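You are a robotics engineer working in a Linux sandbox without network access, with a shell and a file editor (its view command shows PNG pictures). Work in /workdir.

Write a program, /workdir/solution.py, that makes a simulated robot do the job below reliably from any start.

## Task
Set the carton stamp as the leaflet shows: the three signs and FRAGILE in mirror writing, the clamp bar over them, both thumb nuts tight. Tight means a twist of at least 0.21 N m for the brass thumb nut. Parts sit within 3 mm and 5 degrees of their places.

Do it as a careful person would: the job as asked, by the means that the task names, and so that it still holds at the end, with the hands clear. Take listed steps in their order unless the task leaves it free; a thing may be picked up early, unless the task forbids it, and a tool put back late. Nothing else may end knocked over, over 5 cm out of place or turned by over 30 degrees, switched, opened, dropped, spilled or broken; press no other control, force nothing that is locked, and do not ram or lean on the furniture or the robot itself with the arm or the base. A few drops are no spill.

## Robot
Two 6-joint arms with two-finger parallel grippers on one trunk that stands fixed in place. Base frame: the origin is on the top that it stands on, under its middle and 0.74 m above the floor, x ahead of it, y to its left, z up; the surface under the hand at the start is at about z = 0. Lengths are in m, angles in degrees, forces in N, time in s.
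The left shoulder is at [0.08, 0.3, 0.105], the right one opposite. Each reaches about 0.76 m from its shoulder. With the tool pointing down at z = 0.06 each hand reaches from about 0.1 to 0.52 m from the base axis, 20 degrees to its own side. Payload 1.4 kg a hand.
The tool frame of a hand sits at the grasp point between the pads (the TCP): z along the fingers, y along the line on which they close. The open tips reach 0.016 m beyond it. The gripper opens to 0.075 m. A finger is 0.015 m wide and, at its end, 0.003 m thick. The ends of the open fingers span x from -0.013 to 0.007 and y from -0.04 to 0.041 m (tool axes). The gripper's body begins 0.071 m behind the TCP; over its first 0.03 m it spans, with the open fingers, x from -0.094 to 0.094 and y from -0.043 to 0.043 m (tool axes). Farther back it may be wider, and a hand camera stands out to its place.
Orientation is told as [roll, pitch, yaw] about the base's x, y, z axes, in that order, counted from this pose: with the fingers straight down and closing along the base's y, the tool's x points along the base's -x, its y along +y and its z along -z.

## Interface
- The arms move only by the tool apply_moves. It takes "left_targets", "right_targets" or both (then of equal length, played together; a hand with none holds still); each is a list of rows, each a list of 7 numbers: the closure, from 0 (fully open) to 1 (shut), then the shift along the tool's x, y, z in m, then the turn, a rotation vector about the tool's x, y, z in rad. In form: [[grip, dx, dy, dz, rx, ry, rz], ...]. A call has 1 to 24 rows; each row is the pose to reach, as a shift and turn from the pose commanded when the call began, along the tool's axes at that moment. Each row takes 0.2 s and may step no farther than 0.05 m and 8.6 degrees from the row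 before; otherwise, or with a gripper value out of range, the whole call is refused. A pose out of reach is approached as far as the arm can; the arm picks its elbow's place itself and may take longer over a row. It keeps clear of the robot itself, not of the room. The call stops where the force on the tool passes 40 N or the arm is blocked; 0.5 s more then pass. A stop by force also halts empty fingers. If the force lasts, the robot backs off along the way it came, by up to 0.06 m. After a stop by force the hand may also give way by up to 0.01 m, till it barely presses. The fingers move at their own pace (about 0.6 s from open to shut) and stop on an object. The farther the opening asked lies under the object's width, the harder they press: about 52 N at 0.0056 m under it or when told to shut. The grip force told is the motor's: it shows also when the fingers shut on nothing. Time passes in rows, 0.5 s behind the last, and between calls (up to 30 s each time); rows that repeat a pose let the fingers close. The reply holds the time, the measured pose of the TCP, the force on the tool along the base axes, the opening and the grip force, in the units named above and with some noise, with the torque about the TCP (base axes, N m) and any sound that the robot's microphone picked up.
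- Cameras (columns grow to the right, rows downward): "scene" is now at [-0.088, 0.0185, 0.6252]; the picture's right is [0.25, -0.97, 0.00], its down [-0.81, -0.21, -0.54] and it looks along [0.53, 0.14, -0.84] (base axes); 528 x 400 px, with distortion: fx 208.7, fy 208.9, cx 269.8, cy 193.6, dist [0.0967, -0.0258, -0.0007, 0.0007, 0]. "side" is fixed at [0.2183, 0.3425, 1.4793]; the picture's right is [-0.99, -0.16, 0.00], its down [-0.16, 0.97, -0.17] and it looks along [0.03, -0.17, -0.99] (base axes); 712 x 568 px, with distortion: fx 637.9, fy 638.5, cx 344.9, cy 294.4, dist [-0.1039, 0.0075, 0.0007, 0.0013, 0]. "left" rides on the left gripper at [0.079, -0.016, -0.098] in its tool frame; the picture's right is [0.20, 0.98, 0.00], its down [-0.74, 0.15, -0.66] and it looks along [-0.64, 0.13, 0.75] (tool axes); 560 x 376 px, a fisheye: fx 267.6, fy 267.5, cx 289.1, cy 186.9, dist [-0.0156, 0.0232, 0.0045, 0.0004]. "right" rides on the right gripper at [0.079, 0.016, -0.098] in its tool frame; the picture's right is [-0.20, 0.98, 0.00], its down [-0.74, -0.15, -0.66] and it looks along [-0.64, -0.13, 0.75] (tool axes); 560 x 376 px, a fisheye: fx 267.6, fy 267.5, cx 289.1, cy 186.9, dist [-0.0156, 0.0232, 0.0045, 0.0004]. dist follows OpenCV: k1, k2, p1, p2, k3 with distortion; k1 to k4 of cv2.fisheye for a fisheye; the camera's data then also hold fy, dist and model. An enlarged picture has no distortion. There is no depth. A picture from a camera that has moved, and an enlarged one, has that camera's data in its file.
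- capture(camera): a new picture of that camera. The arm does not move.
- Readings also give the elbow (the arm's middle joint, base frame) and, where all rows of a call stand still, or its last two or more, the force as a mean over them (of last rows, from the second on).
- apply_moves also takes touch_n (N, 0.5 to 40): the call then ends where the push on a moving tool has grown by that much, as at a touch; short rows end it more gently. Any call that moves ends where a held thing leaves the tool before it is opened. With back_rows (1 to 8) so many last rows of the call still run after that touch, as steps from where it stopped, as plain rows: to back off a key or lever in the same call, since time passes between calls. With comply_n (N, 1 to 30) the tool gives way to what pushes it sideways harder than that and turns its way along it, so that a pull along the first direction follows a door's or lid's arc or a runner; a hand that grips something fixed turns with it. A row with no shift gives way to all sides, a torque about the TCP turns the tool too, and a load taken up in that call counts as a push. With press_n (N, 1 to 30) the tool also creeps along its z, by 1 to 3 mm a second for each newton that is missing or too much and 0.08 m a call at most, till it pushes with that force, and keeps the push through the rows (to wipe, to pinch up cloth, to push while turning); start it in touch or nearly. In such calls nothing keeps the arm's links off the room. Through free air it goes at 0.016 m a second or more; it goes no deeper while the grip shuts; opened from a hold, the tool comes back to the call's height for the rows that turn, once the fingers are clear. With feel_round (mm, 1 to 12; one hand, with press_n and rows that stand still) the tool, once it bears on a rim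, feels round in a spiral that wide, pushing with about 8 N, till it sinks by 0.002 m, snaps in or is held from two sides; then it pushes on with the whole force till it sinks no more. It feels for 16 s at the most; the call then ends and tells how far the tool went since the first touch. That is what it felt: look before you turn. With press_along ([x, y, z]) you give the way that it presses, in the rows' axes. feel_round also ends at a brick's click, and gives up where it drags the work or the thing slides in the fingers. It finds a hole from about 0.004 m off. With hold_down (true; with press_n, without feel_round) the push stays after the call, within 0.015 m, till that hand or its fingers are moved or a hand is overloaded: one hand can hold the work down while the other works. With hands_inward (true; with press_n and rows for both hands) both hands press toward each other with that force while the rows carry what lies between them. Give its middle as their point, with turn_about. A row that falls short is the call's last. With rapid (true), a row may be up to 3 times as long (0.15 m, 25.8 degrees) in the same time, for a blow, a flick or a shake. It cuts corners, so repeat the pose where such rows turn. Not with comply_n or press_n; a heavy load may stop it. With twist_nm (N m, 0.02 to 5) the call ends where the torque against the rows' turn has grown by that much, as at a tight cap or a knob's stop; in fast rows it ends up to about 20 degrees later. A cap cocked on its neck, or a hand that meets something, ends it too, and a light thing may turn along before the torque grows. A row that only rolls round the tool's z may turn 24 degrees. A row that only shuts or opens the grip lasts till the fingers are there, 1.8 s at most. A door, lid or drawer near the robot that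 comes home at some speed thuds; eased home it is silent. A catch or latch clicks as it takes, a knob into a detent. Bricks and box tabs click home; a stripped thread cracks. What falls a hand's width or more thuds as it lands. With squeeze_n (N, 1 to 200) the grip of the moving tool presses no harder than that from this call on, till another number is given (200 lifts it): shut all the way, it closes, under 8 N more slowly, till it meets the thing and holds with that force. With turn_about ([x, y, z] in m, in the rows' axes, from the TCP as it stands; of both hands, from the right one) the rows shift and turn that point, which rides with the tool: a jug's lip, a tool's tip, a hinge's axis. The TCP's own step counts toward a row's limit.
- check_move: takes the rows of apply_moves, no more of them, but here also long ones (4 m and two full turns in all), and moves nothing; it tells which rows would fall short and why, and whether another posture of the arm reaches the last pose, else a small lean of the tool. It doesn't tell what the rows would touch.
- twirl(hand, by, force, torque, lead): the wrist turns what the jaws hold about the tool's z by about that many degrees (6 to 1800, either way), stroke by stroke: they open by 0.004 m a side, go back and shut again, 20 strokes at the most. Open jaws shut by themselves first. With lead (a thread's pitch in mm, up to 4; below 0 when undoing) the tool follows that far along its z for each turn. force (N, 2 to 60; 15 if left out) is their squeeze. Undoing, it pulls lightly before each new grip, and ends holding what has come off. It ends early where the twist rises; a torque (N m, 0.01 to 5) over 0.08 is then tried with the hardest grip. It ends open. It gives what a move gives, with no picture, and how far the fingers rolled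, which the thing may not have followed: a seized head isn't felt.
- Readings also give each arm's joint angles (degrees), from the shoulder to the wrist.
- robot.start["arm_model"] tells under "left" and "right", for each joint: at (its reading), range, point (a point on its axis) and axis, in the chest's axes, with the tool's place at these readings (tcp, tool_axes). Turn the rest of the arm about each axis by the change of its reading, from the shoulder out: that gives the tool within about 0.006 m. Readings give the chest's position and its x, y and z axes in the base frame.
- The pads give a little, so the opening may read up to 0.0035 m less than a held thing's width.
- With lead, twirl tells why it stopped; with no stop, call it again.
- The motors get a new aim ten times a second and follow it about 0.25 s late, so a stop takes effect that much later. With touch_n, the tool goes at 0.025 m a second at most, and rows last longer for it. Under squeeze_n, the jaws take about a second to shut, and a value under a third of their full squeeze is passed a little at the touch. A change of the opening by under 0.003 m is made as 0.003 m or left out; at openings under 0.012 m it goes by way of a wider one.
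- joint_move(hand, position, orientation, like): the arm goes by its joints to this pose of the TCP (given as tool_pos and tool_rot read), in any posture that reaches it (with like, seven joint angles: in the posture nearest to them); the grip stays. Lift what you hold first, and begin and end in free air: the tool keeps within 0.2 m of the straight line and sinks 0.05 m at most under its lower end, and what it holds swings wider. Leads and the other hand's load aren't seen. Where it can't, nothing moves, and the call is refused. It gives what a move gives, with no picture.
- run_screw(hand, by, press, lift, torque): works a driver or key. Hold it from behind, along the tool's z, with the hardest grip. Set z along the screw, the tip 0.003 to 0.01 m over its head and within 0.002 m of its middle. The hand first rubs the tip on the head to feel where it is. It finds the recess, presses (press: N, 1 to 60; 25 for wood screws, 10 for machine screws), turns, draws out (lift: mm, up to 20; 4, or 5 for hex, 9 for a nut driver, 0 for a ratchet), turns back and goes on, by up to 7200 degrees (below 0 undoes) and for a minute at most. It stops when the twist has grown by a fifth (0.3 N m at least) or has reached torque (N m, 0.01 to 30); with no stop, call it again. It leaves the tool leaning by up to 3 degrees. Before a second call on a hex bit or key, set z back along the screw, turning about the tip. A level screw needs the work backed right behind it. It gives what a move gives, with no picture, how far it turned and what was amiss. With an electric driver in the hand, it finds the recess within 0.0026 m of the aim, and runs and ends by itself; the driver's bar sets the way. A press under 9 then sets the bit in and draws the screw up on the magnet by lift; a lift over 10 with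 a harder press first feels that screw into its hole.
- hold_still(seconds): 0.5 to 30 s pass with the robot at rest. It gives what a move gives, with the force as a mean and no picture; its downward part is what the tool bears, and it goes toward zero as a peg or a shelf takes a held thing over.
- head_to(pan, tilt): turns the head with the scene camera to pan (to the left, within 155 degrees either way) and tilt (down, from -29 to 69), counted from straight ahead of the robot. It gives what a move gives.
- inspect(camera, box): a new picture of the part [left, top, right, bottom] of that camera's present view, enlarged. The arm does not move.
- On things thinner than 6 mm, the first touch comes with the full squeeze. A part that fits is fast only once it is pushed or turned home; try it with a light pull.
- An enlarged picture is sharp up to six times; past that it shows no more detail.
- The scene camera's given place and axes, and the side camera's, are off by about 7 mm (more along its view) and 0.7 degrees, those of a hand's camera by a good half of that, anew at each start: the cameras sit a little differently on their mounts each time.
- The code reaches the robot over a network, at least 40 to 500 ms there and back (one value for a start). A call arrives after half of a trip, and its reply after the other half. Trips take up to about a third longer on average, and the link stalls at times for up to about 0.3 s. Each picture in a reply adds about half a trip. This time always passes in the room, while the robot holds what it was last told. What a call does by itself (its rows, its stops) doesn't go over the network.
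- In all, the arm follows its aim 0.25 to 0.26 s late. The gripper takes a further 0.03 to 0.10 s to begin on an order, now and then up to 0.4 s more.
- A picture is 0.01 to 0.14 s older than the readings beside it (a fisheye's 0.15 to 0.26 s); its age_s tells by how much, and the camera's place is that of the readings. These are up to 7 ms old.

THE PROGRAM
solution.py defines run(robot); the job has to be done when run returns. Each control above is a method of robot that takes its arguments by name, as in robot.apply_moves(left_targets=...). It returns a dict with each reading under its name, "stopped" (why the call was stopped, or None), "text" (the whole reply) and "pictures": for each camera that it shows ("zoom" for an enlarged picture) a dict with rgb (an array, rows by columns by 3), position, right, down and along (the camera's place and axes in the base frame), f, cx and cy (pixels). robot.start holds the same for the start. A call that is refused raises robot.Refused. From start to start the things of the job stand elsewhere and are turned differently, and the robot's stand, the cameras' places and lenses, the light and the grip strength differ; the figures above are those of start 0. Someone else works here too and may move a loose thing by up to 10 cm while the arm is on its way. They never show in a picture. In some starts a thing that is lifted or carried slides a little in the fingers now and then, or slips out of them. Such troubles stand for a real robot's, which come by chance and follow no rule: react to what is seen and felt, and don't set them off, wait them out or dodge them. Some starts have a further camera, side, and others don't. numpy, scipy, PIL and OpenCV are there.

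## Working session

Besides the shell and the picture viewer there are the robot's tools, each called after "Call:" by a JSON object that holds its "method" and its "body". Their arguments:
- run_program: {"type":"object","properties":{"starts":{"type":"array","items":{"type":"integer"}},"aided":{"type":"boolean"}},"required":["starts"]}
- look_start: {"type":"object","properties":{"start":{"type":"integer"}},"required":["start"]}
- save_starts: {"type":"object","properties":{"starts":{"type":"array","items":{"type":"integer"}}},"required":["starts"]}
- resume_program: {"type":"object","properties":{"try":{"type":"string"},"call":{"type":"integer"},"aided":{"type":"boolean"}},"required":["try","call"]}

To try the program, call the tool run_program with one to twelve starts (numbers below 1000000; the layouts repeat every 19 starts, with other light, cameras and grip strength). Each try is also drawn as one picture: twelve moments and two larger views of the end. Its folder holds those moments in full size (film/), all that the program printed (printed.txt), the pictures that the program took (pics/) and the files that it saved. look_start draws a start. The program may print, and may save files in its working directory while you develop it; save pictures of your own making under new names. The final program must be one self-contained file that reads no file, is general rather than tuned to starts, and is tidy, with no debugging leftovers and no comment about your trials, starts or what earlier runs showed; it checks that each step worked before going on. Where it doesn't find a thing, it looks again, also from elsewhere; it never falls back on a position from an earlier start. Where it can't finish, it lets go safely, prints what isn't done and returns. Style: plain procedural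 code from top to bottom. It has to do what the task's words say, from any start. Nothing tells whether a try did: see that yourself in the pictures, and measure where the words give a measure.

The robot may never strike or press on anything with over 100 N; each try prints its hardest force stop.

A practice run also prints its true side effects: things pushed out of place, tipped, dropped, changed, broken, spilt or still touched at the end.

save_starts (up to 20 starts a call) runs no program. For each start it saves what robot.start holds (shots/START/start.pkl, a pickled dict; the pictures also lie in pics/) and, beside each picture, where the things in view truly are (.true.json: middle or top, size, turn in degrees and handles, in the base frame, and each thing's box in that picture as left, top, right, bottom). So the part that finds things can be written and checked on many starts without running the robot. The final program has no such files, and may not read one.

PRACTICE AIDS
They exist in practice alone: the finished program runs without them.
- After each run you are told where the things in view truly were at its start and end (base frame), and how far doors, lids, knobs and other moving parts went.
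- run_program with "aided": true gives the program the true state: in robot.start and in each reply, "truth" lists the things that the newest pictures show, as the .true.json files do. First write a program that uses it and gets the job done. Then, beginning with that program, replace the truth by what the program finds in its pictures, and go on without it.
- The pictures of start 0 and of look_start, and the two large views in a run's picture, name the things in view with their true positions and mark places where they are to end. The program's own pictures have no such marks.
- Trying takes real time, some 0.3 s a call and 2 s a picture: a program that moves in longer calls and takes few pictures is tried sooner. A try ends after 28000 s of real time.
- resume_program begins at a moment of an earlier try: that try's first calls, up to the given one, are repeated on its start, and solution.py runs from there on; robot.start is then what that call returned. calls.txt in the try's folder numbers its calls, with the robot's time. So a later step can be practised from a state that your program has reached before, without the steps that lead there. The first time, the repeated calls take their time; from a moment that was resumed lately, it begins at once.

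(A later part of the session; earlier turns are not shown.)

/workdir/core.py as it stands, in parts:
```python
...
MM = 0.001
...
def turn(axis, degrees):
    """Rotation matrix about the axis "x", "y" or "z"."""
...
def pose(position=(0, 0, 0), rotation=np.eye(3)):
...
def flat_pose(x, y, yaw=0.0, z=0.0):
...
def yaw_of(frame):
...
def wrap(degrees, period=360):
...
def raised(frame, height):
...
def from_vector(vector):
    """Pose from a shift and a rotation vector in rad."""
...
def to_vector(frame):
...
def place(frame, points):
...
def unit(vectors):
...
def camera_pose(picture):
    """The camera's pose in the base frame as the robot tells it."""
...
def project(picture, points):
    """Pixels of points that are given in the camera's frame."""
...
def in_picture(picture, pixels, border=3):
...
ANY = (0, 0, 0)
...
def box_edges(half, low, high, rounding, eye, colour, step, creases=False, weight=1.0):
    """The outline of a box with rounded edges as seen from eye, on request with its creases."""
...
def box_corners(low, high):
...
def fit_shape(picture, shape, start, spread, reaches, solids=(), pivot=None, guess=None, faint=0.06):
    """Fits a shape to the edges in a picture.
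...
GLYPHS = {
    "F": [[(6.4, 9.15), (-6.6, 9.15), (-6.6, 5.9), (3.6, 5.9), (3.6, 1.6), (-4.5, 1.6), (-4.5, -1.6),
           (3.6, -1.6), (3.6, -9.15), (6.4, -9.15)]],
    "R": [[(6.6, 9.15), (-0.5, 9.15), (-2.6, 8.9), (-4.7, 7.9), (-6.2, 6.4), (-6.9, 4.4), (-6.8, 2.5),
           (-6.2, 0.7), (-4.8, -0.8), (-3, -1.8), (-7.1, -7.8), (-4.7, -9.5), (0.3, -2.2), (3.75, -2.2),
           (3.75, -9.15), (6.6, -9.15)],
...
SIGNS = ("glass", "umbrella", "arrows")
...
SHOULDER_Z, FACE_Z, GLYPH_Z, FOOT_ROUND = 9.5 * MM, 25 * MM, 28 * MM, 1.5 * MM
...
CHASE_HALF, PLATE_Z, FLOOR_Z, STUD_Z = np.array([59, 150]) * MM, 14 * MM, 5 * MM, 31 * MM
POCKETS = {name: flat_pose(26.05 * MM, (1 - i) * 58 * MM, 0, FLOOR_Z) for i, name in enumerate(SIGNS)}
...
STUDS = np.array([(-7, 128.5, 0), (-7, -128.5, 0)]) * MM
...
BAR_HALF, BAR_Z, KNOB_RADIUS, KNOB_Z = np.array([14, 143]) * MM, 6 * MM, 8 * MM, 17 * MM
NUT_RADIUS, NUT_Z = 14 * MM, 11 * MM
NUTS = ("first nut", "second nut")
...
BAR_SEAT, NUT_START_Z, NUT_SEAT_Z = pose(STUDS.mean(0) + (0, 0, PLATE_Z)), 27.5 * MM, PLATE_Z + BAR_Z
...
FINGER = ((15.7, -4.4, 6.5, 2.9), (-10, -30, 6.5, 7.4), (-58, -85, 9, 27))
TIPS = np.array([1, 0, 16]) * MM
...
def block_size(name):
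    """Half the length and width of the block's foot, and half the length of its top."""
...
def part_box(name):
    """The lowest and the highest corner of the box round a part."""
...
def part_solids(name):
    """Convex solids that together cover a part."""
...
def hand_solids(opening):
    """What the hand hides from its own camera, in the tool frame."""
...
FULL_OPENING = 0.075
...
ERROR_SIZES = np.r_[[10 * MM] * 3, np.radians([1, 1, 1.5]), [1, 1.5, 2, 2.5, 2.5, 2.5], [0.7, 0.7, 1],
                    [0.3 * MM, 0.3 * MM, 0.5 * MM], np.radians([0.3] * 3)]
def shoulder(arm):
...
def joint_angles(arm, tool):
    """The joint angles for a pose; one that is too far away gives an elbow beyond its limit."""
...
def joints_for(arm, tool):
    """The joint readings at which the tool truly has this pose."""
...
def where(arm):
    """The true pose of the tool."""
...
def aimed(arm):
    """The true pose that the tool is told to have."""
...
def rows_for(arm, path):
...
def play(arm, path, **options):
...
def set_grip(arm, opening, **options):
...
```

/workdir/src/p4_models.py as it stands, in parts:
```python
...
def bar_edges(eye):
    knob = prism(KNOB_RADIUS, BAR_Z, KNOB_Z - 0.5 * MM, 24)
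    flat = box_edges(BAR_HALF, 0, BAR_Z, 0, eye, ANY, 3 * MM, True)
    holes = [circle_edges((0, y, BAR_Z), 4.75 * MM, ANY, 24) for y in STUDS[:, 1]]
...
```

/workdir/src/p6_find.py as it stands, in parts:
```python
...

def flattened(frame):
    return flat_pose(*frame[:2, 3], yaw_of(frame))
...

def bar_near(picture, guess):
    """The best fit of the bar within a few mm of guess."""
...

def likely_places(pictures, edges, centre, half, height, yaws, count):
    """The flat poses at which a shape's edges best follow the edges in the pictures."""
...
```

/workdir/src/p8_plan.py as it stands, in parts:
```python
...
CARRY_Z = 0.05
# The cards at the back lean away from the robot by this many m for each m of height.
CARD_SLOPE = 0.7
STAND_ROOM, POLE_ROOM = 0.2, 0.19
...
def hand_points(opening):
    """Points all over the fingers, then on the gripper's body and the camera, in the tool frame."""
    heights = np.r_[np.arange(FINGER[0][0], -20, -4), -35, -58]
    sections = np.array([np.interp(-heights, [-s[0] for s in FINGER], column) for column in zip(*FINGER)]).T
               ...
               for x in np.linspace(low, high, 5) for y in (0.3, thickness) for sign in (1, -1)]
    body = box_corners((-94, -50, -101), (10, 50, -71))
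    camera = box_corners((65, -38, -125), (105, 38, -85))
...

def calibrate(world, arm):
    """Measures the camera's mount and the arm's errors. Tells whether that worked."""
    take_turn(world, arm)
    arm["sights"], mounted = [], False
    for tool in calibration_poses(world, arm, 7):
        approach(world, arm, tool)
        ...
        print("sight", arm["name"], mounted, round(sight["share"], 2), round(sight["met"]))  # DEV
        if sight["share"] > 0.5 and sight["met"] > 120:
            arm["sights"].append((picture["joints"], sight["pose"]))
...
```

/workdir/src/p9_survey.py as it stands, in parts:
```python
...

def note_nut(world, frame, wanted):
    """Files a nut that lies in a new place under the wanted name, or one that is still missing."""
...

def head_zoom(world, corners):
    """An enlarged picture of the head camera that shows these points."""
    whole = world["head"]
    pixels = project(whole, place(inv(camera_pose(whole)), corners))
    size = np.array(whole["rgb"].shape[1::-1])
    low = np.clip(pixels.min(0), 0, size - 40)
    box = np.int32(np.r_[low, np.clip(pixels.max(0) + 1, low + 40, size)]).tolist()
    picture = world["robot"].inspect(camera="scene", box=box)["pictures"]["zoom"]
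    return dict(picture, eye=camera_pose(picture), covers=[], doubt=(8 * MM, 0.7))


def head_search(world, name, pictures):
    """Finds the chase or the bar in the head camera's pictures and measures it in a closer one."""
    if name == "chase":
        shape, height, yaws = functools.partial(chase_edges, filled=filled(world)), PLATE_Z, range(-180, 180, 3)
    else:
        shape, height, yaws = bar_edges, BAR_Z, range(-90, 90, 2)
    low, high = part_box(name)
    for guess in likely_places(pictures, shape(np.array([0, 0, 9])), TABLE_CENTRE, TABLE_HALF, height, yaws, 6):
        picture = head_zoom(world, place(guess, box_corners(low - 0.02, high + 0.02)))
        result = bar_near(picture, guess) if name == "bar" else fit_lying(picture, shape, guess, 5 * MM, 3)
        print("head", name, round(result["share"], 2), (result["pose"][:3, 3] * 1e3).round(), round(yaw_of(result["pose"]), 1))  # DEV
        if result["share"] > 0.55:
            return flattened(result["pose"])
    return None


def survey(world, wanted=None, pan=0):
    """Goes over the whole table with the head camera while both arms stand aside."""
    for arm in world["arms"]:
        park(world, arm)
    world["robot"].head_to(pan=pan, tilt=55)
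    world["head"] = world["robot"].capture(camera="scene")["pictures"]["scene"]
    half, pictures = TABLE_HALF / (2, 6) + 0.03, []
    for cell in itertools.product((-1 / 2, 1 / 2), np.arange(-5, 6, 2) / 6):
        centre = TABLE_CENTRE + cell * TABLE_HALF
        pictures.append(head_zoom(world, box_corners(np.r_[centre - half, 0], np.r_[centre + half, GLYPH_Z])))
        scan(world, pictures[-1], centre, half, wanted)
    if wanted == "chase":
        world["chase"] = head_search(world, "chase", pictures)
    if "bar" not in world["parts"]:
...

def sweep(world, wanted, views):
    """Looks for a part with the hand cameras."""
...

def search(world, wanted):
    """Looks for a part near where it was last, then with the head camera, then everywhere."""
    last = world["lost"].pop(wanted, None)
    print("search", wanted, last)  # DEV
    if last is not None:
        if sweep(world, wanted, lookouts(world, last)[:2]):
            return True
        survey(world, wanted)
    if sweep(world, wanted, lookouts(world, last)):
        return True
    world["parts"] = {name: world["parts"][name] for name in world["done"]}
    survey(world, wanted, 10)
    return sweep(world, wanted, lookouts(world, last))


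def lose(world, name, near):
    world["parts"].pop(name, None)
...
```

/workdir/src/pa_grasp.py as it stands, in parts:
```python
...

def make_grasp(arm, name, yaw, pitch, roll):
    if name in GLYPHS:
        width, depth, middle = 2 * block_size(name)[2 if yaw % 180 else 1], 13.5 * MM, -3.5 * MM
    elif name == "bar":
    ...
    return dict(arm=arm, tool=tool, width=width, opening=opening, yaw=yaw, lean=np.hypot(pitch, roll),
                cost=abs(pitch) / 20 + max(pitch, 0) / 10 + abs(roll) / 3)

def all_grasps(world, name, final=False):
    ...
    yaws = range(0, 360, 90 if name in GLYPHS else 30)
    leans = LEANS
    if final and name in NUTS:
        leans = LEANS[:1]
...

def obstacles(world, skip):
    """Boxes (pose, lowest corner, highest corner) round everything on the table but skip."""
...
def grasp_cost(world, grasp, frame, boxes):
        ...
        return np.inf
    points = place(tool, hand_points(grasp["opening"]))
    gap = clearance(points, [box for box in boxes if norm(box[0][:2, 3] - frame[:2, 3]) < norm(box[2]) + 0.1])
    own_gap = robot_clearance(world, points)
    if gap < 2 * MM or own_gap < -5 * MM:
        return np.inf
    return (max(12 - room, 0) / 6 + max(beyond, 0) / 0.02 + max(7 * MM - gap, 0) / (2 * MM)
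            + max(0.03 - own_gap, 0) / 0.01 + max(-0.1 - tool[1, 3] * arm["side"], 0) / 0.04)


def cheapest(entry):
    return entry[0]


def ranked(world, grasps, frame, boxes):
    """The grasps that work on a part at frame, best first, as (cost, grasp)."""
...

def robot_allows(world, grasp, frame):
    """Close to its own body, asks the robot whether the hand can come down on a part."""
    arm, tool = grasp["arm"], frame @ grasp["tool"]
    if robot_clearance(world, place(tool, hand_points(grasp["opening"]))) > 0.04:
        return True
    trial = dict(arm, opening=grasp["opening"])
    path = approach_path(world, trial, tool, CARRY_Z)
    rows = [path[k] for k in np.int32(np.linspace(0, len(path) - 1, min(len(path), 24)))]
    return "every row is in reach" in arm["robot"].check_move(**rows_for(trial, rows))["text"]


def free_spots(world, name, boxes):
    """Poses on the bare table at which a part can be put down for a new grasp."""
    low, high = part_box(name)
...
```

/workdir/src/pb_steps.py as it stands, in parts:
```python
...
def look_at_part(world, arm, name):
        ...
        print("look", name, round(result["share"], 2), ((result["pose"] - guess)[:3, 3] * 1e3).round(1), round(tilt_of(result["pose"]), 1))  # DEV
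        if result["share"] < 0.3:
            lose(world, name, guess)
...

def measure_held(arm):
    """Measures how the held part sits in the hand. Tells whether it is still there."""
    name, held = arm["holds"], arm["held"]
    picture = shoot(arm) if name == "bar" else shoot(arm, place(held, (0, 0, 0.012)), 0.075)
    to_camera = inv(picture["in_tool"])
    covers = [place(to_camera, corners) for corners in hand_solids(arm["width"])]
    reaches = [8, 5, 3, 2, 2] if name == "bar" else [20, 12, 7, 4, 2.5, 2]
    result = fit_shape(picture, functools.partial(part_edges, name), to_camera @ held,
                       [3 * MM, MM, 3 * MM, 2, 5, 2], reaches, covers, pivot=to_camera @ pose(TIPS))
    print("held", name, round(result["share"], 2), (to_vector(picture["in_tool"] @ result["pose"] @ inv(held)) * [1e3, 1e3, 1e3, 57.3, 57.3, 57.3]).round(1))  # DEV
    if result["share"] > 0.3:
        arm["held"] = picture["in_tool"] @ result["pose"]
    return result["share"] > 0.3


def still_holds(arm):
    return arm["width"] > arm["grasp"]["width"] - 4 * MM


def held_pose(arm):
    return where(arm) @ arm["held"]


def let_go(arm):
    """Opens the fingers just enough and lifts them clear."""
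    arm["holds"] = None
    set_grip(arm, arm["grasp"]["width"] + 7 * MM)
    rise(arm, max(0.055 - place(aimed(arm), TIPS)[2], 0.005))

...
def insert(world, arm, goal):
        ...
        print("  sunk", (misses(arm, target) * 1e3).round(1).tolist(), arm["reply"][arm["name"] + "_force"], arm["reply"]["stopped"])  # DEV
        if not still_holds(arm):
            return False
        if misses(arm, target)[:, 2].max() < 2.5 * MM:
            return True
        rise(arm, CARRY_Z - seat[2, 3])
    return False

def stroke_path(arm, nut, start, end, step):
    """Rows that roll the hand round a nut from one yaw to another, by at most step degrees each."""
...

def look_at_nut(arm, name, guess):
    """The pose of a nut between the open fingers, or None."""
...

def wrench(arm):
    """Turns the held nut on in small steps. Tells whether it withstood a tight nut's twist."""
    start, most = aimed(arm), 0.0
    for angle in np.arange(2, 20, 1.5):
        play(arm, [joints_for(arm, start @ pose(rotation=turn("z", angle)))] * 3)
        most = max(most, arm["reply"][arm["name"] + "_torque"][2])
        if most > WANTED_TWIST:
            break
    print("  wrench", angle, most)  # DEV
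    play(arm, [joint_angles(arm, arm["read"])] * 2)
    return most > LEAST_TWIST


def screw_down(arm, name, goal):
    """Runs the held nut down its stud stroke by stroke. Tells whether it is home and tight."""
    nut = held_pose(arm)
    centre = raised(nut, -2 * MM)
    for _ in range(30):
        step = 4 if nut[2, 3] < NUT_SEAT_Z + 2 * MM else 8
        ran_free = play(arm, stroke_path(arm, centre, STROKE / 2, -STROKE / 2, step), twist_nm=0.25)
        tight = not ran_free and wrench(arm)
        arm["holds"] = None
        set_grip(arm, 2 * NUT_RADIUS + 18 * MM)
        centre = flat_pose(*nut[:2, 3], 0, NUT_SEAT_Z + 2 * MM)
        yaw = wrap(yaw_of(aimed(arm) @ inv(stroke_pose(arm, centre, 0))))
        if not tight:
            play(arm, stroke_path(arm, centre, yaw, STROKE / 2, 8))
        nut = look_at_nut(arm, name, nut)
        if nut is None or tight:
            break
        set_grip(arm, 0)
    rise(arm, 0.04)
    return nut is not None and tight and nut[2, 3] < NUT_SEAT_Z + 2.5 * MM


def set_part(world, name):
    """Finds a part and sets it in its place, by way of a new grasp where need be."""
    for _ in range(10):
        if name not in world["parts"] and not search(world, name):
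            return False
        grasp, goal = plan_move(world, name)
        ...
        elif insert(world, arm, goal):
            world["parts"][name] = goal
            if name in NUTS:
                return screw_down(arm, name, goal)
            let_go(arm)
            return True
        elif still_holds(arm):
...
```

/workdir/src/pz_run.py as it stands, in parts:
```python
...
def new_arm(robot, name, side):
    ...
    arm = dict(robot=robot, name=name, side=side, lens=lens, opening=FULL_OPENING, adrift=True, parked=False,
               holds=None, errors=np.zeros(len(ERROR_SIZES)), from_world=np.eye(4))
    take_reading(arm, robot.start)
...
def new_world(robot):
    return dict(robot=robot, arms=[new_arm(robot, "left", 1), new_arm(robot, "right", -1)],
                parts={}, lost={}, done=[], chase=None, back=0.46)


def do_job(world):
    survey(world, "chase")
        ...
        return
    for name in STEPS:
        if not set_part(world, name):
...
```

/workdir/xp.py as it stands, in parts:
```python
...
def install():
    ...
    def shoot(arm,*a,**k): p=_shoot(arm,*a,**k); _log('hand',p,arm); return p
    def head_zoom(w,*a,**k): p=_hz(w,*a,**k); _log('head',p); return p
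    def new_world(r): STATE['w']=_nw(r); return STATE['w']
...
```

```bash
cd /workdir
python3 - <<'E'
def sub(p,a,b,c=1):
    s=open(p).read(); assert a in s,(p,a); open(p,'w').write(s.replace(a,b,c))
def cut(p,a,z,b):
    s=open(p).read(); i=s.index(a); j=s.index(z,i) if z else len(s); open(p,'w').write(s[:i]+b+s[j:])
# bar
sub('src/p4_models.py','''flat = box_edges(BAR_HALF, 0, BAR_Z, 0, eye, ANY, 3 * MM, True)''','''flat = box_edges(BAR_HALF, 0, BAR_Z, 0, eye, ANY, 4 * MM, True, 0.6)''')
cut('src/p6_find.py','def bar_near','def likely_places','''def darkness(pictures, centre, half, height):
    """A top view in mm steps of how much darker small spots are than what is round them."""
    total, cover = 0, 0
    for picture in pictures:
        colours, valid, points = top_view(picture, centre, half, height, MM)
        grey = colours.mean(-1)
        around = cv2.morphologyEx(grey, cv2.MORPH_CLOSE, np.ones((27, 27), np.uint8))
        total, cover = total + (1 - grey / around) * valid, cover + valid
    return np.float32(np.where(cover > 0, total / np.maximum(cover, 1), 0)), cover > 0, points


def spots(dark, inner, outer):
    """How well each place of a top view is a dark disc in a bright ring."""
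    ring = outer * np.array([(np.cos(a), np.sin(a)) for a in np.arange(8) * np.pi / 4])
    around = [np.roll(cv2.blur(dark, (3, 3)), np.int32(np.round(shift)), (0, 1)) for shift in ring]
    return cv2.blur(dark, (inner, inner)) - np.sort(around, 0)[-3]


def likely_bars(pictures, centre, half, height, count):
    """The flat poses at which the bar's black knob and its two holes best match the pictures."""
    knobs = spots(darkness(pictures, centre, half, height + 12 * MM)[0], 9, 14)
    dark, valid, points = darkness(pictures, centre, half, height + BAR_Z)
    holes = np.where(valid, cv2.dilate(spots(dark, 5, 9), np.ones((7, 7), np.uint8)), 0.15).astype(np.float32)
    yaws, found = np.arange(-90, 90, 0.5), []
    arms = np.array([turn("z", yaw)[1::-1, 1] * STUDS[0, 1] / MM for yaw in yaws])
    for _ in range(40):
        row, column = np.unravel_index(knobs.argmax(), knobs.shape)
        ends = cv2.remap(holes, *np.float32([(column, row) + arms, (column, row) - arms]).T, cv2.INTER_LINEAR,
                         borderValue=0.15)
        scores = gaussian_filter(ends.min(1) + 0.3 * ends.max(1), 1.5)
        found.append((-scores.max() * knobs[row, column], flat_pose(*points[row, column], yaws[scores.argmax()], height)))
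        cv2.circle(knobs, (int(column), int(row)), 10, -1, -1)
    return [frame for _, frame in sorted(found, key=cheapest)[:count]]


def bar_near(picture, guess):
    """The pose of the bar if it lies within a few mm of guess, or None."""
    best = most_met(fit_part(picture, "bar", guess @ pose((across * MM, 0, 0)), 3 * MM, 2) for across in (-2.5, 0, 2.5))
    print("bar_near", round(best["share"], 2), round(best["met"]), (best["pose"][:3, 3] * 1e3).round())  # DEV
    return best["pose"] if best["share"] > 0.42 and best["met"] > 70 else None


''')
cut('src/pa_grasp.py','def cheapest','def ranked','')
sub('src/p6_find.py','def flattened','''def cheapest(entry):
    return entry[0]


def flattened''')
E
./build.sh; cat > t5.py <<'E'
from t3 import *
core.print=lambda *a:None
for run in sys.argv[1:]:
    L=load(run); H=[e for e in L if e['kind']=='head'][:12]
    tr={short(t['name']):t for e in L[::-1] for t in e['truth'] or []}; t=tr['bar']; off=L[-1]['chase'][:2,3]-tr['chase']['centre'][:2]
    g=flat_pose(*(t['centre'][:2]+off),t['yaw']+90); P=[picture(e) for e in H]
    er=lambda f:(round(norm((f-g)[:2,3])*1e3),round(wrap(yaw_of(f)-yaw_of(g),180),1))
    def sh(p,f):
        b=most_met(fit_part(p,"bar",f@pose((a*MM,0,0)),3*MM,2) for a in(-2.5,0,2.5)); return round(b['share'],2),round(b['met'])
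    t0=time.time(); G=likely_bars(P,TABLE_CENTRE,TABLE_HALF,0,3); print(run,'head',round(time.time()-t0,1),[(er(f),max((sh(p,f) for p in P if in_picture(p,project(p,place(inv(p['eye']),f[:3,3])))),default=0)) for f in G])
    for e in L:
        if e['by']=='look_at_part' and e['name']=='bar' or e['by']=='sweep':
            p=picture(e); c=p['eye'][:2,3]; G=likely_bars([p],c,(.3,.3),0,3); print('  ',e['by'],round(norm(c-g[:2,3]),2),[(er(f)[0],*sh(p,f)) for f in G])
E
python3 t5.py 022_start{1,3,4,5} | cut -c1-150
```

```text
022_start1 head 1.5 [((3, np.float64(0.0)), (np.float64(0.6), 109)), ((998, np.float64(54.0)), (np.float64(0.12), 30)), ((173, np.float64(86.0)), (np.
   sweep 0.45 [(765, np.float64(0.14), 28), (778, np.float64(0.15), 29), (331, np.float64(0.15), 27)]
   sweep 0.45 [(768, np.float64(0.14), 29), (778, np.float64(0.16), 32), (328, np.float64(0.13), 27)]
   sweep 0.5 [(818, np.float64(0.13), 32), (808, np.float64(0.13), 27), (785, np.float64(0.13), 28)]
   sweep 0.35 [(661, np.float64(0.14), 17), (331, np.float64(0.07), 12), (652, np.float64(0.24), 26)]
   sweep 0.35 [(338, np.float64(0.18), 22), (346, np.float64(0.08), 10), (342, np.float64(0.07), 18)]
   sweep 0.27 [(118, np.float64(0.25), 40), (97, np.float64(0.25), 44), (112, np.float64(0.24), 39)]
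   sweep 0.2 [(3, np.float64(0.59), 118), (8, np.float64(0.58), 116), (94, np.float64(0.16), 22)]
   sweep 0.28 [(178, np.float64(0.2), 35), (302, np.float64(0.14), 26), (307, np.float64(0.08), 16)]
   sweep 0.21 [(8, np.float64(0.2), 49), (6, np.float64(0.61), 152), (81, np.float64(0.23), 56)]
   look_at_part 0.1 [(1, np.float64(0.6), 151), (134, np.float64(0.11), 29), (203, np.float64(0.12), 25)]
022_start3 head 1.5 [((17, np.float64(0.0)), (np.float64(0.44), 110)), ((122, np.float64(77.0)), (np.float64(0.15), 38)), ((5, np.float64(-3.5)), (np.
022_start4 head 1.5 [((4, np.float64(0.0)), (np.float64(0.54), 121)), ((670, np.float64(48.5)), (np.float64(0.1), 26)), ((662, np.float64(46.5)), (np.
   sweep 0.63 [(875, np.float64(0.15), 29), (622, np.float64(0.17), 27), (885, np.float64(0.18), 36)]
   sweep 0.71 [(931, np.float64(0.17), 29), (923, np.float64(0.15), 25), (901, np.float64(0.14), 25)]
   sweep 0.55 [(473, np.float64(0.2), 32), (397, np.float64(0.24), 38), (481, np.float64(0.15), 28)]
   sweep 0.6 [(832, np.float64(0.03), 5), (783, np.float64(0.01), 2), (839, np.float64(0.04), 5)]
   sweep 0.46 [(250, np.float64(0.21), 31), (231, np.float64(0.16), 28), (225, np.float64(0.21), 40)]
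   sweep 0.44 [(392, np.float64(0.21), 38), (486, np.float64(0.16), 28), (214, np.float64(0.13), 22)]
   sweep 0.39 [(186, np.float64(0.18), 38), (257, np.float64(0.26), 47), (181, np.float64(0.16), 33)]
   sweep 0.31 [(10, np.float64(0.41), 75), (183, np.float64(0.24), 45), (100, np.float64(0.17), 42)]
   sweep 0.4 [(216, np.float64(0.21), 30), (262, np.float64(0.15), 39), (424, np.float64(0.16), 28)]
   sweep 0.33 [(170, np.float64(0.19), 46), (74, np.float64(0.2), 36), (135, np.float64(0.19), 50)]
   sweep 0.51 [(799, np.float64(0.19), 36), (441, np.float64(0.13), 19), (809, np.float64(0.2), 39)]
   sweep 0.63 [(874, np.float64(0.15), 31), (622, np.float64(0.17), 28), (885, np.float64(0.17), 36)]
   sweep 0.71 [(931, np.float64(0.17), 30), (899, np.float64(0.16), 28), (923, np.float64(0.14), 24)]
   sweep 0.55 [(390, np.float64(0.17), 27), (393, np.float64(0.19), 25), (399, np.float64(0.14), 28)]
   sweep 0.6 [(785, np.float64(0.03), 5), (840, np.float64(0.03), 4), (830, np.float64(0.03), 6)]
   sweep 0.46 [(248, np.float64(0.18), 25), (241, np.float64(0.17), 25), (231, np.float64(0.13), 23)]
   sweep 0.44 [(392, np.float64(0.21), 38), (318, np.float64(0.1), 26), (216, np.float64(0.12), 21)]
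   sweep 0.39 [(367, np.float64(0.19), 30), (175, np.float64(0.2), 36), (352, np.float64(0.12), 20)]
   sweep 0.31 [(8, np.float64(0.39), 71), (6, np.float64(0.46), 84), (143, np.float64(0.28), 67)]
   look_at_part 0.1 [(2, np.float64(0.67), 169), (67, np.float64(0.21), 31), (9, np.float64(0.21), 52)]
022_start5 head 1.6 [((278, np.float64(0.5)), (np.float64(0.15), 39)), ((2, np.float64(0.0)), (np.float64(0.53), 98)), ((148, np.float64(-10.5)), (np.
   sweep 0.78 [(974, np.float64(0.19), 39), (971, np.float64(0.16), 31), (771, np.float64(0.17), 26)]
   sweep 0.87 [(992, np.float64(0.18), 24), (999, np.float64(0.17), 22), (1102, np.float64(0.06), 12)]
   sweep 0.71 [(895, np.float64(0.04), 5), (719, np.float64(0.11), 20), (743, np.float64(0.2), 24)]
   sweep 0.76 [(720, np.float64(0.25), 35), (716, np.float64(0.16), 23), (718, np.float64(0.22), 28)]
   sweep 0.61 [(344, np.float64(0.23), 34), (302, np.float64(0.21), 33), (416, np.float64(0.12), 18)]
   sweep 0.61 [(367, np.float64(0.17), 23), (400, np.float64(0.13), 22), (382, np.float64(0.1), 18)]
   sweep 0.54 [(335, np.float64(0.21), 34), (454, np.float64(0.14), 20), (445, np.float64(0.12), 17)]
   sweep 0.47 [(339, np.float64(0.32), 49), (203, np.float64(0.2), 42), (134, np.float64(0.17), 38)]
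   sweep 0.53 [(528, np.float64(0.24), 40), (524, np.float64(0.23), 29), (558, np.float64(0.18), 33)]
   sweep 0.45 [(246, np.float64(0.2), 41), (220, np.float64(0.2), 52), (179, np.float64(0.23), 40)]
   sweep 0.43 [(730, np.float64(0.19), 34), (722, np.float64(0.2), 29), (456, np.float64(0.19), 26)]
   sweep 0.48 [(797, np.float64(0.13), 28), (786, np.float64(0.12), 27), (760, np.float64(0.13), 23)]
   sweep 0.32 [(169, np.float64(0.21), 28), (108, np.float64(0.17), 25), (123, np.float64(0.15), 27)]
   sweep 0.33 [(484, np.float64(0.22), 33), (402, np.float64(0.09), 15), (203, np.float64(0.19), 33)]
   sweep 0.18 [(5, np.float64(0.46), 91), (22, np.float64(0.25), 47), (86, np.float64(0.17), 26)]
   sweep 0.19 [(1, np.float64(0.48), 121), (127, np.float64(0.21), 35), (122, np.float64(0.16), 25)]
   sweep 0.19 [(4, np.float64(0.51), 127), (127, np.float64(0.22), 35), (123, np.float64(0.17), 26)]
   sweep 0.26 [(102, np.float64(0.25), 43), (175, np.float64(0.19), 34), (122, np.float64(0.22), 42)]
   sweep 0.19 [(1, np.float64(0.49), 123), (127, np.float64(0.21), 33), (123, np.float64(0.16), 26)]
   sweep 0.26 [(101, np.float64(0.26), 43), (170, np.float64(0.19), 34), (115, np.float64(0.24), 44)]
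   sweep 0.19 [(1, np.float64(0.48), 121), (125, np.float64(0.19), 30), (121, np.float64(0.14), 26)]
   sweep 0.26 [(101, np.float64(0.24), 40), (176, np.float64(0.16), 31), (112, np.float64(0.24), 43)]
   sweep 0.19 [(0, np.float64(0.48), 120), (127, np.float64(0.24), 39), (123, np.float64(0.18), 29)]
   sweep 0.26 [(104, np.float64(0.25), 42), (170, np.float64(0.16), 32), (122, np.float64(0.21), 39)]
   sweep 0.19 [(2, np.float64(0.48), 121), (127, np.float64(0.25), 39), (124, np.float64(0.14), 22)]
   sweep 0.26 [(101, np.float64(0.24), 42), (171, np.float64(0.17), 30), (111, np.float64(0.25), 45)]
   sweep 0.19 [(3, np.float64(0.49), 123), (126, np.float64(0.23), 35), (123, np.float64(0.17), 26)]
   sweep 0.26 [(101, np.float64(0.23), 39), (113, np.float64(0.28), 49), (170, np.float64(0.18), 33)]
   sweep 0.19 [(2, np.float64(0.49), 122), (127, np.float64(0.23), 36), (122, np.float64(0.15), 24)]
   sweep 0.26 [(100, np.float64(0.26), 45), (111, np.float64(0.25), 45), (177, np.float64(0.17), 33)]
```

```bash
cd /workdir && cat > ed.py <<'E'
def sub(p,a,b,c=1):
    p='/workdir/src/'+p; s=open(p).read(); assert a in s,(p,a); open(p,'w').write(s.replace(a,b,c))
def cut(p,a,z,b):
    p='/workdir/src/'+p; s=open(p).read(); i=s.index(a); j=s.index(z,i) if z else len(s); open(p,'w').write(s[:i]+b+s[j:])
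E
python3 - <<'E'
from ed import *
cut('p6_find.py','def bar_near','def likely_places','''def fit_bar(picture, guess):
    return most_met(fit_part(picture, "bar", guess @ pose((across * MM, 0, 0)), 3 * MM, 2) for across in (-3, 0, 3))


def best_bar(results):
    """The pose of the best of these fits if it is truly the bar, or None."""
    results = [result for result in results if result["share"] > 0.38 and result["met"] > 70]
    print("bars", [(round(float(r["share"]), 2), round(r["met"])) for r in results])  # DEV
    return most_met(results)["pose"] if results else None


''')
cut('p9_survey.py','def note_nut','def head_zoom','''def note(world, name, frame):
    """Files a part's pose; whatever was thought to lie in that very place is not there."""
    for other in known_at(world, frame[:2, 3], 0.015):
        if other not in world["done"]:
            del world["parts"][other]
    world["parts"][name] = frame


def scan(world, picture, centre, half, wanted=None):
    """Notes the blocks and nuts that a picture shows on the table."""
    for middle in red_patches(picture, centre, half):
        block = None if on_chase(world, middle) else block_at(picture, middle)
        if block and block[0] not in world["done"]:
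            note(world, *block)
    for middle in yellow_patches(picture, centre, half):
        names = [name for name in known_at(world, middle, 0.025) if name in NUTS]
        names += sorted((name for name in NUTS if name not in world["parts"]), key=lambda name: name != wanted)
        frame = nut_at(picture, middle) if names and not on_chase(world, middle) else None
        if frame is not None:
            note(world, names[0], frame)


''')
sub('p9_survey.py','def note(world','''def on_chase(world, point):
    return world["chase"] is not None and (abs(place(inv(world["chase"]), (*point, 0))[:2]) < CHASE_HALF).all()


def note(world''')
cut('p9_survey.py','def head_zoom','def sweep','''def head_zoom(world, corners):
    """An enlarged picture of the head camera that shows these points."""
    whole = world["head"]
    pixels = project(whole, place(inv(world["head_error"] @ camera_pose(whole)), corners))
    size = np.array(whole["rgb"].shape[1::-1])
    low = np.clip(pixels.min(0), 0, size - 40)
    box = np.int32(np.r_[low, np.clip(pixels.max(0) + 1, low + 40, size)]).tolist()
    picture = world["robot"].inspect(camera="scene", box=box)["pictures"]["zoom"]
    return dict(picture, eye=world["head_error"] @ camera_pose(picture), covers=[], doubt=(8 * MM, 0.7))


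def head_close_up(world, name, frame):
    low, high = part_box(name)
    return head_zoom(world, place(frame, box_corners(low - 0.02, high + 0.02)))


def head_pictures(world, pan):
    """Enlarged pictures of the whole table, taken while both arms stand aside."""
    for arm in world["arms"]:
        park(world, arm)
    world["robot"].head_to(pan=pan, tilt=55)
    world["head"] = world["robot"].capture(camera="scene")["pictures"]["scene"]
    half, pictures = TABLE_HALF / (2, 6) + 0.03, []
    for cell in itertools.product((-1 / 2, 1 / 2), np.arange(-5, 6, 2) / 6):
        centre = TABLE_CENTRE + cell * TABLE_HALF
        picture = head_zoom(world, box_corners(np.r_[centre - half, 0], np.r_[centre + half, GLYPH_Z]))
        pictures.append(dict(picture, area=(centre, half)))
    return pictures


def find_chase(world, pictures):
    """The pose of the chase as the head camera sees it, or None."""
    shape = functools.partial(chase_edges, filled=filled(world))
    for guess in likely_places(pictures, shape(np.array([0, 0, 9])), TABLE_CENTRE, TABLE_HALF, PLATE_Z,
                               range(-180, 180, 3), 6):
        result = fit_lying(head_close_up(world, "chase", guess), shape, guess, 5 * MM, 3)
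        print("head chase", round(result["share"], 2), (result["pose"][:3, 3] * 1e3).round())  # DEV
        if result["share"] > 0.55:
            return result["pose"]
    return None


def survey(world, pictures, wanted=None):
    """Notes all the parts that the head camera's pictures show."""
    for picture in pictures:
        scan(world, picture, *picture["area"], wanted)
    if "bar" not in world["parts"]:
        frame = best_bar([fit_bar(head_close_up(world, "bar", guess), guess)
                          for guess in likely_bars(pictures, TABLE_CENTRE, TABLE_HALF, 0, 4)])
        if frame is not None:
            world["parts"]["bar"] = flattened(frame)


def bar_in(picture, centre):
    """The pose of the bar if it lies near centre in a hand camera's picture, or None."""
    return best_bar([fit_bar(picture, guess) for guess in likely_bars([picture], centre, (0.25, 0.25), 0, 4)])


def lookouts(world, around):
    """Hand poses that look over the table, each with its arm and the point in view, nearest first."""
    found = []
    for arm, swing, (radius, pitch) in itertools.product(world["arms"], (95, 55, 15, -25, -65),
                                                         ((0.2, 12), (0.33, -12))):
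        outward = turn("z", swing * arm["side"])[:, 0]
        tool = hand_pose(shoulder(arm) + radius * outward, swing * arm["side"], pitch)
        found.append((arm, drawn_in(world, arm, tool), (shoulder(arm) + (radius + 0.04) * outward)[:2]))
    return sorted(found, key=lambda entry: norm(entry[2] - around))


''')
cut('p9_survey.py','def search','def lose','''def search(world, wanted):
    """Looks for a part near where it was last, then with the head camera, then everywhere."""
    views = lookouts(world, world["lost"].pop(wanted, world["chase"][:2, 3]))
    print("search", wanted)  # DEV
    if sweep(world, wanted, views[:3]):
        return True
    survey(world, head_pictures(world, 10), wanted)
    if sweep(world, wanted, views[3:]):
        return True
    world["parts"] = {name: frame for name, frame in world["parts"].items() if name in world["done"] or name == "bar"}
    survey(world, head_pictures(world, -10), wanted)
    return sweep(world, wanted, views)


''')
# planner
sub('pa_grasp.py','''def make_grasp(arm, name, yaw, pitch, roll):
    if name in GLYPHS:
        width, depth, middle = 2 * block_size(name)[2 if yaw % 180 else 1], 13.5 * MM, -3.5 * MM''','''def make_grasp(arm, name, yaw, pitch, roll, aside=0.0):
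    """A grasp from above with the hand turned and leaning; aside moves the part along the fingers' width."""
    if name in GLYPHS:
        width, depth, middle = 2 * block_size(name)[2 if yaw % 180 else 1], 13.5 * MM, aside - 3.5 * MM''')
sub('pa_grasp.py','abs(roll) / 3)','abs(roll) / 3 + abs(aside) / 0.01)')
cut('pa_grasp.py','''    leans = LEANS
''','def obstacles','''    leans, asides = LEANS, (0,)
    if final and name in NUTS:
        leans = LEANS[:1]
    elif final:
        yaws = (0, 180) if name == "bar" else yaws if name in SIGNS else (90, 270)
        leans = [(pitch, roll) for pitch, roll in LEANS if not roll]
        asides = (0,) if name in (*SIGNS, "bar") else (-2.5 * MM, 0, 2 * MM)
    return [make_grasp(arm, name, yaw, *lean, aside)
            for arm, yaw, lean, aside in itertools.product(world["arms"], yaws, leans, asides)]


''')
cut('pa_grasp.py','''    points = place(tool, hand_points(grasp["opening"]))
    gap''','def ranked','''    points = place(tool, hand_points(grasp["opening"]))
    boxes = [box for box in boxes if norm(box[0][:2, 3] - frame[:2, 3]) < norm(box[2]) + 0.1]
    gap = min(clearance(points, boxes), clearance(place(tool, hand_points(grasp["width"] - MM)), boxes))
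    own_gap = robot_clearance(world, points)
    if gap < 2 * MM or own_gap < -5 * MM:
        return np.inf
    failures = sum(4 * max(1 - norm(to_vector(inv(tool) @ failed) / np.repeat([0.05, 1], 3)), 0)
                   for failed in arm["failures"])
    return (max(12 - room, 0) / 6 + max(beyond, 0) / 0.02 + max(6 * MM - gap, 0) / (2 * MM) + failures
            + max(0.03 - own_gap, 0) / 0.01 + max(-0.1 - tool[1, 3] * arm["side"], 0) / 0.04)


''')
cut('pa_grasp.py','def robot_allows','def free_spots','''def robot_allows(world, grasp, frame):
    """Close to its own body, asks the robot whether the hand can come down on a part with room to spare."""
    arm, tool = grasp["arm"], frame @ grasp["tool"]
    if robot_clearance(world, place(tool, hand_points(grasp["opening"]))) > 0.06:
        return True
    inward = min((shoulder(arm) - tool[:3, 3], -tool[:3, 3]), key=norm) * (1, 1, 0)
    trial = dict(arm, opening=FULL_OPENING)
    path = approach_path(world, trial, pose(0.01 * unit(inward) - (0, 0, 0.004)) @ tool, CARRY_Z)
    rows = [path[k] for k in np.int32(np.linspace(0, len(path) - 1, min(len(path), 24)))]
    return "every row is in reach" in arm["robot"].check_move(**rows_for(trial, rows))["text"]


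''')
sub('p8_plan.py','np.arange(FINGER[0][0], -20, -4), -35, -58]','np.arange(FINGER[0][0], -8, -2), -12, -20, -35, -58]')
sub('p8_plan.py','box_corners((-94, -50, -101), (10, 50, -71))','box_corners((-94, -50, -101), (10, 50, -71))')
sub('p8_plan.py','''def calibrate(world, arm):
    """Measures the camera's mount and the arm's errors. Tells whether that worked."""
    take_turn(world, arm)
    arm["sights"], mounted = [], False
    for tool in calibration_poses(world, arm, 7):''','''def calibrate(world, arm, count):
    """Measures the camera's mount and, from count views, the arm's errors. Tells whether that worked."""
    take_turn(world, arm)
    arm["sights"], mounted = [], False
    for tool in calibration_poses(world, arm, count):''')
cut('p8_plan.py','''        if sight["share"] > 0.5 and''',None,'''        if mounted and sight["share"] > 0.5 and sight["met"] > 120:
            arm["sights"].append((picture["joints"], sight["pose"]))
            misses = fit_errors(arm, world["chase"])
            print("calibrated", misses.round(1), (arm["errors"] / ERROR_SIZES).round(1))  # DEV
    return len(arm["sights"]) >= 5 and np.median(misses) < 3


def anchor(world):
    """Moves the table's frame, which so far follows the head camera, onto the arms' stands."""
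    left, right = (place(from_vector(arm["errors"][:6]), shoulder(arm)) for arm in world["arms"])
    x, y, _ = left - right
    shift = flat_pose(shoulder(world["arms"][0])[0], 0, math.degrees(math.atan2(x, y))) @ flat_pose(*-(left + right)[:2] / 2)
    world["parts"] = {name: shift @ frame for name, frame in world["parts"].items()}
    world["chase"], world["head_error"] = shift @ world["chase"], shift @ world["head_error"]
    for arm in world["arms"]:
        fit_errors(arm, world["chase"])
    print("anchor", (to_vector(shift) * 1e3).round(), (world["chase"][:2, 3] * 1e3).round())  # DEV
''')
# steps
cut('pb_steps.py','def measure_held','def still_holds','''def measure_held(arm):
    """Measures how the held part sits in the hand. Tells whether it was seen there."""
    name, held = arm["holds"], arm["held"]
    picture = shoot(arm) if name == "bar" else shoot(arm, place(held, (0, 0, 0.012)), 0.075)
    to_camera = inv(picture["in_tool"])
    covers = [place(to_camera, corners) for corners in hand_solids(arm["width"])]
    reaches = [8, 5, 3, 2, 2] if name == "bar" else [20, 12, 7, 4, 2.5, 2]

    def fit(x, z, pitch):
        slid = pose(TIPS + (x * MM, 0, z * MM), turn("y", pitch)) @ pose(-TIPS) @ held
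        return fit_shape(picture, functools.partial(part_edges, name), to_camera @ slid,
                         [3 * MM, MM, 3 * MM, 2, 5, 2], reaches, covers, pivot=to_camera @ pose(TIPS))

    result = most_met(fit(*slide) for slide in ((0, 0, 0), (1.5, -1.5, -1.5), (-1.5, 1.5, 1.5)))
    if result["share"] < 0.45:
        result = most_met([result] + [fit(*slide) for slide in itertools.product((-4, 0, 4), (-4, 0, 4, 8), (-12, 0, 12))])
    seen = picture["in_tool"] @ result["pose"]
    print("held", name, round(result["share"], 2), np.r_[(seen - held)[:3, 3] * 1e3, np.degrees(to_vector(seen @ inv(held))[3:])].round(1))  # DEV
    if result["share"] > 0.35:
        arm["held"] = seen
    return result["share"] > 0.35


''')
sub('pb_steps.py','''    let_go(arm)
    return False


def carry_over''','''    arm["failures"].append(target)
    let_go(arm)
    return False


def carry_over''')
sub('pb_steps.py','''        if result["share"] < 0.3:''','''        if result["share"] < 0.35:''')
sub('pb_steps.py','''        if not still_holds(arm):
            return False
        if misses''','''        if not still_holds(arm):
            return False
        if name in NUTS:
            measure_held(arm)
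        if misses''')
cut('pb_steps.py','def wrench','def set_part','''def wrench(arm):
    """Turns the held nut on in small steps. Tells whether it withstood a tight nut's twist."""
    start, most = aimed(arm), 0.0
    for angle in np.arange(2, 37, 2):
        play(arm, [joints_for(arm, start @ pose(rotation=turn("z", angle)))] * 3)
        most = max(most, arm["reply"][arm["name"] + "_torque"][2])
        if most > WANTED_TWIST:
            break
    print("wrench", angle, most)  # DEV
    play(arm, [joint_angles(arm, arm["read"])] * 2)
    return most > LEAST_TWIST


def screw_down(arm, name):
    """Runs the held nut down its stud stroke by stroke. Tells whether it is home and tight."""
    nut, stiff, tight = held_pose(arm), False, False
    centre = aimed(arm) @ inv(make_grasp(arm, name, 0, 0, 0)["tool"])
    for _ in range(40):
        low = nut[2, 3] < NUT_SEAT_Z + 2.5 * MM
        if stiff and low:
            tight = wrench(arm)
        else:
            stiff = not play(arm, stroke_path(arm, centre, -STROKE / 2, 4 if low else 8), twist_nm=0.25)
        arm["holds"] = None
        set_grip(arm, 2 * NUT_RADIUS + 18 * MM)
        centre = flat_pose(*nut[:2, 3], 0, NUT_SEAT_Z + 2 * MM)
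        if not tight:
            play(arm, stroke_path(arm, centre, STROKE / 2, 8))
        nut = look_at_nut(arm, name, nut)
        if nut is None or tight:
            break
        set_grip(arm, 0)
    let_go(arm)
    return tight and nut is not None


def is_set(world, arm, name, goal):
    """Looks whether a part that has been let go lies in its place."""
    chase = look_at_chase(world, arm)
    if chase is None:
        return False
    goal = chase @ inv(world["chase"]) @ goal
    picture = shoot(arm) if name == "bar" else shoot(arm, place(inv(where(arm)) @ goal, (0, 0, 0.018)), 0.08)
    solids = [place(chase @ inv(world["chase"]) @ world["parts"][other], corners)
              for other in filled(world) for corners in part_solids(other)]
    if name in POCKETS:
        solids.append(place(chase, part_solids("chase")[0]))
    picture["covers"] += [place(inv(picture["eye"]), corners) for corners in solids]
    result = fit_part(picture, name, goal, 1.5 * MM, 3)
    off = place(result["pose"], fitting_points(name)) - place(goal, fitting_points(name))
    print("is_set", name, round(result["share"], 2), (off * 1e3).round(1).tolist())  # DEV
    return result["share"] > 0.35 and abs(off).max() < 3 * MM


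''')
cut('pb_steps.py','def stroke_path','def look_at_nut','''def stroke_path(arm, nut, end, step):
    """Rows that roll the hand round a nut to the yaw end, by at most step degrees each."""
    start = yaw_of(aimed(arm) @ inv(stroke_pose(arm, nut, 0)))
    waypoints = [joints_for(arm, stroke_pose(arm, nut, yaw)) for yaw in np.linspace(start, end, 19)]
    return paced(arm, [joint_angles(arm, arm["aim"])] + waypoints[1:], least=round(abs(end - start) / step))


''')
sub('pb_steps.py','''            world["parts"][name] = goal
            if name in NUTS:
                return screw_down(arm, name, goal)
            let_go(arm)
            return True''','''            if name not in NUTS:
                let_go(arm)
            if screw_down(arm, name) if name in NUTS else is_set(world, arm, name, goal):
                world["parts"][name] = goal
                return True
            print("NOT SET", name)  # DEV
            lose(world, name, goal)''')
sub('pb_steps.py','''    set_grip(arm, arm["grasp"]["width"] + 7 * MM)''','''    set_grip(arm, max(arm["opening"], arm["grasp"]["width"] + 7 * MM))''')
sub('pz_run.py','holds=None,','holds=None, failures=[],')
sub('pz_run.py','chase=None, back=0.46','chase=None, back=0.46, head_error=np.eye(4)')
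cut('pz_run.py','def do_job','    for name in STEPS','''def get_ready(world):
    """Finds the chase and the parts, and measures both arms. Tells whether that worked."""
    for pan in (0, 25, -25):
        pictures = head_pictures(world, pan)
        chase = find_chase(world, pictures)
        if chase is not None:
            break
    else:
        return False
    world["chase"], world["back"] = flattened(chase), chase[0, 3] + CARDS_BEHIND
    world["head_error"] = raised(np.eye(4), -chase[2, 3])
    survey(world, [dict(picture, eye=world["head_error"] @ picture["eye"]) for picture in pictures])
    if not all(calibrate(world, arm, 7) or calibrate(world, arm, 12) for arm in world["arms"]):
        return False
    anchor(world)
    world["back"] = world["chase"][0, 3] + CARDS_BEHIND
    return "bar" in world["parts"] or search(world, "bar")


def do_job(world):
    if not get_ready(world):
        return
    DEV_MARK(world, "ready")  # DEV
''')
sub('p8_plan.py','''# The cards at the back lean away from the robot by this many m for each m of height.
CARD_SLOPE = 0.7''','''# The cards at the back stand at least this far behind the chase's middle, and they lean away
# from the robot by this many m for each m of height.
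CARDS_BEHIND, CARD_SLOPE = 0.135, 0.7''')
E
./build.sh; cat t2.py | head -40; cat > t7.py <<'E'
from xp import *
# misread statistics of scan on logged wide hand pictures
for run in sys.argv[1:]:
    L=load(run); ok=bad=miss=0; err=[]
    tr={short(t['name']):t for e in L[::-1] for t in e['truth'] or []}; off=L[-1]['chase'][:2,3]-tr['chase']['centre'][:2]
    for e in L:
        if e['by'] in('look_at_part','sweep') and 'zoom' not in e['file']:
            p=picture(e); c=e['lost'][e['name']] if e['by']=='look_at_part' else p['eye'][:2,3]
            w=dict(chase=e['chase'])
            for m in red_patches(p,c,(.14,.14)):
                if on_chase(w,m): continue
                n,f,match=read_glyph(p,m); t=min(e['truth'],key=lambda t:norm(t['centre'][:2]+off-m)); d=norm(t['centre'][:2]+off-f[:2,3])
                good=short(t['name'])==n and abs(wrap(yaw_of(f)-t['yaw']-90,180 if n=='I' else 360))<10
                if match>.87 and not good: bad+=1; print('  bad',run,e['file'][-13:],n,short(t['name']),round(match,2),round(d*1e3),round(norm(m-c)*1e3))
                elif match>.87: ok+=1; err.append(d)
                else: miss+=1
    print(run,ok,bad,miss,np.percentile(err,[50,95]).round(4))
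E
python3 t7.py 022_start{1,3,4,5}
```

```text
from dv import *
from dev_truth import truth
import time,sys,core
class Rb:
    def check_move(s,**k): return dict(text='every row is in reach')
def world_of(i,T=None):
    rb=Rb(); rb.start=pickle.load(open(f'shots/{i}/start.pkl','rb')); parts={}; nuts=list(NUTS)
    for t in truth(i):
        n=short(t['name'])
        if n in('chart','leaflet','chase'): continue
        parts[nuts.pop(0) if n=='nut' else n]=flat_pose(*t['centre'][:2],t['yaw']+90)
    return dict(parts=parts,chase=flat_pose(.327,parts['P'][1,3]-.294),back=.462,studs=dict(zip(NUTS,(0,1) if parts[NUTS[0]][1,3]>parts[NUTS[1]][1,3] else (1,0))),arms=[new_arm(rb,'left',1),new_arm(rb,'right',-1)])
if __name__=='__main__':
  for i in map(int,sys.argv[1:]):
    w=world_of(i); o=[]; t0=time.time()
    for n in [*SIGNS,*WORD,'bar',*NUTS]:
        goals=goals_of(w,n); goal=goals[0]
        if n not in w['parts']: continue
        s=n[:3]+':'
        for k in range(3):
            g,to=plan_move(w,n,goals)
            if g is None: s+='FAIL'; break
            s+=f"{g['arm']['name'][0].upper()}{g['yaw']}"+(f"/{g['lean']:.0f}" if g['lean'] else '')
            w['parts'][n]=to
            if to[2,3]>0: break
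            s+='>'
        w['parts'][n]=goal; o.append(s)
    print(i,' '.join(o),round(time.time()-t0))
022_start1 17 0 0 [0.   0.01]
022_start3 12 0 0 [0. 0.]
022_start4 35 0 0 [0. 0.]
  bad 022_start5 336_right.png A A 0.95 30 3
  bad 022_start5 339_right.png A A 0.88 24 126
  bad 022_start5 365_right.png A A 0.94 29 4
  bad 022_start5 393_right.png A A 0.94 29 4
  bad 022_start5 421_right.png A A 0.94 29 4
  bad 022_start5 424_right.png A A 0.88 23 128
  bad 022_start5 449_right.png A A 0.95 29 3
  bad 022_start5 452_right.png A A 0.87 24 127
  bad 022_start5 477_right.png A A 0.95 29 4
  bad 022_start5 505_right.png A A 0.95 29 4
  bad 022_start5 508_right.png A A 0.87 24 127
  bad 022_start5 533_right.png A A 0.95 29 3
022_start5 13 12 6 [0.   0.01]
```

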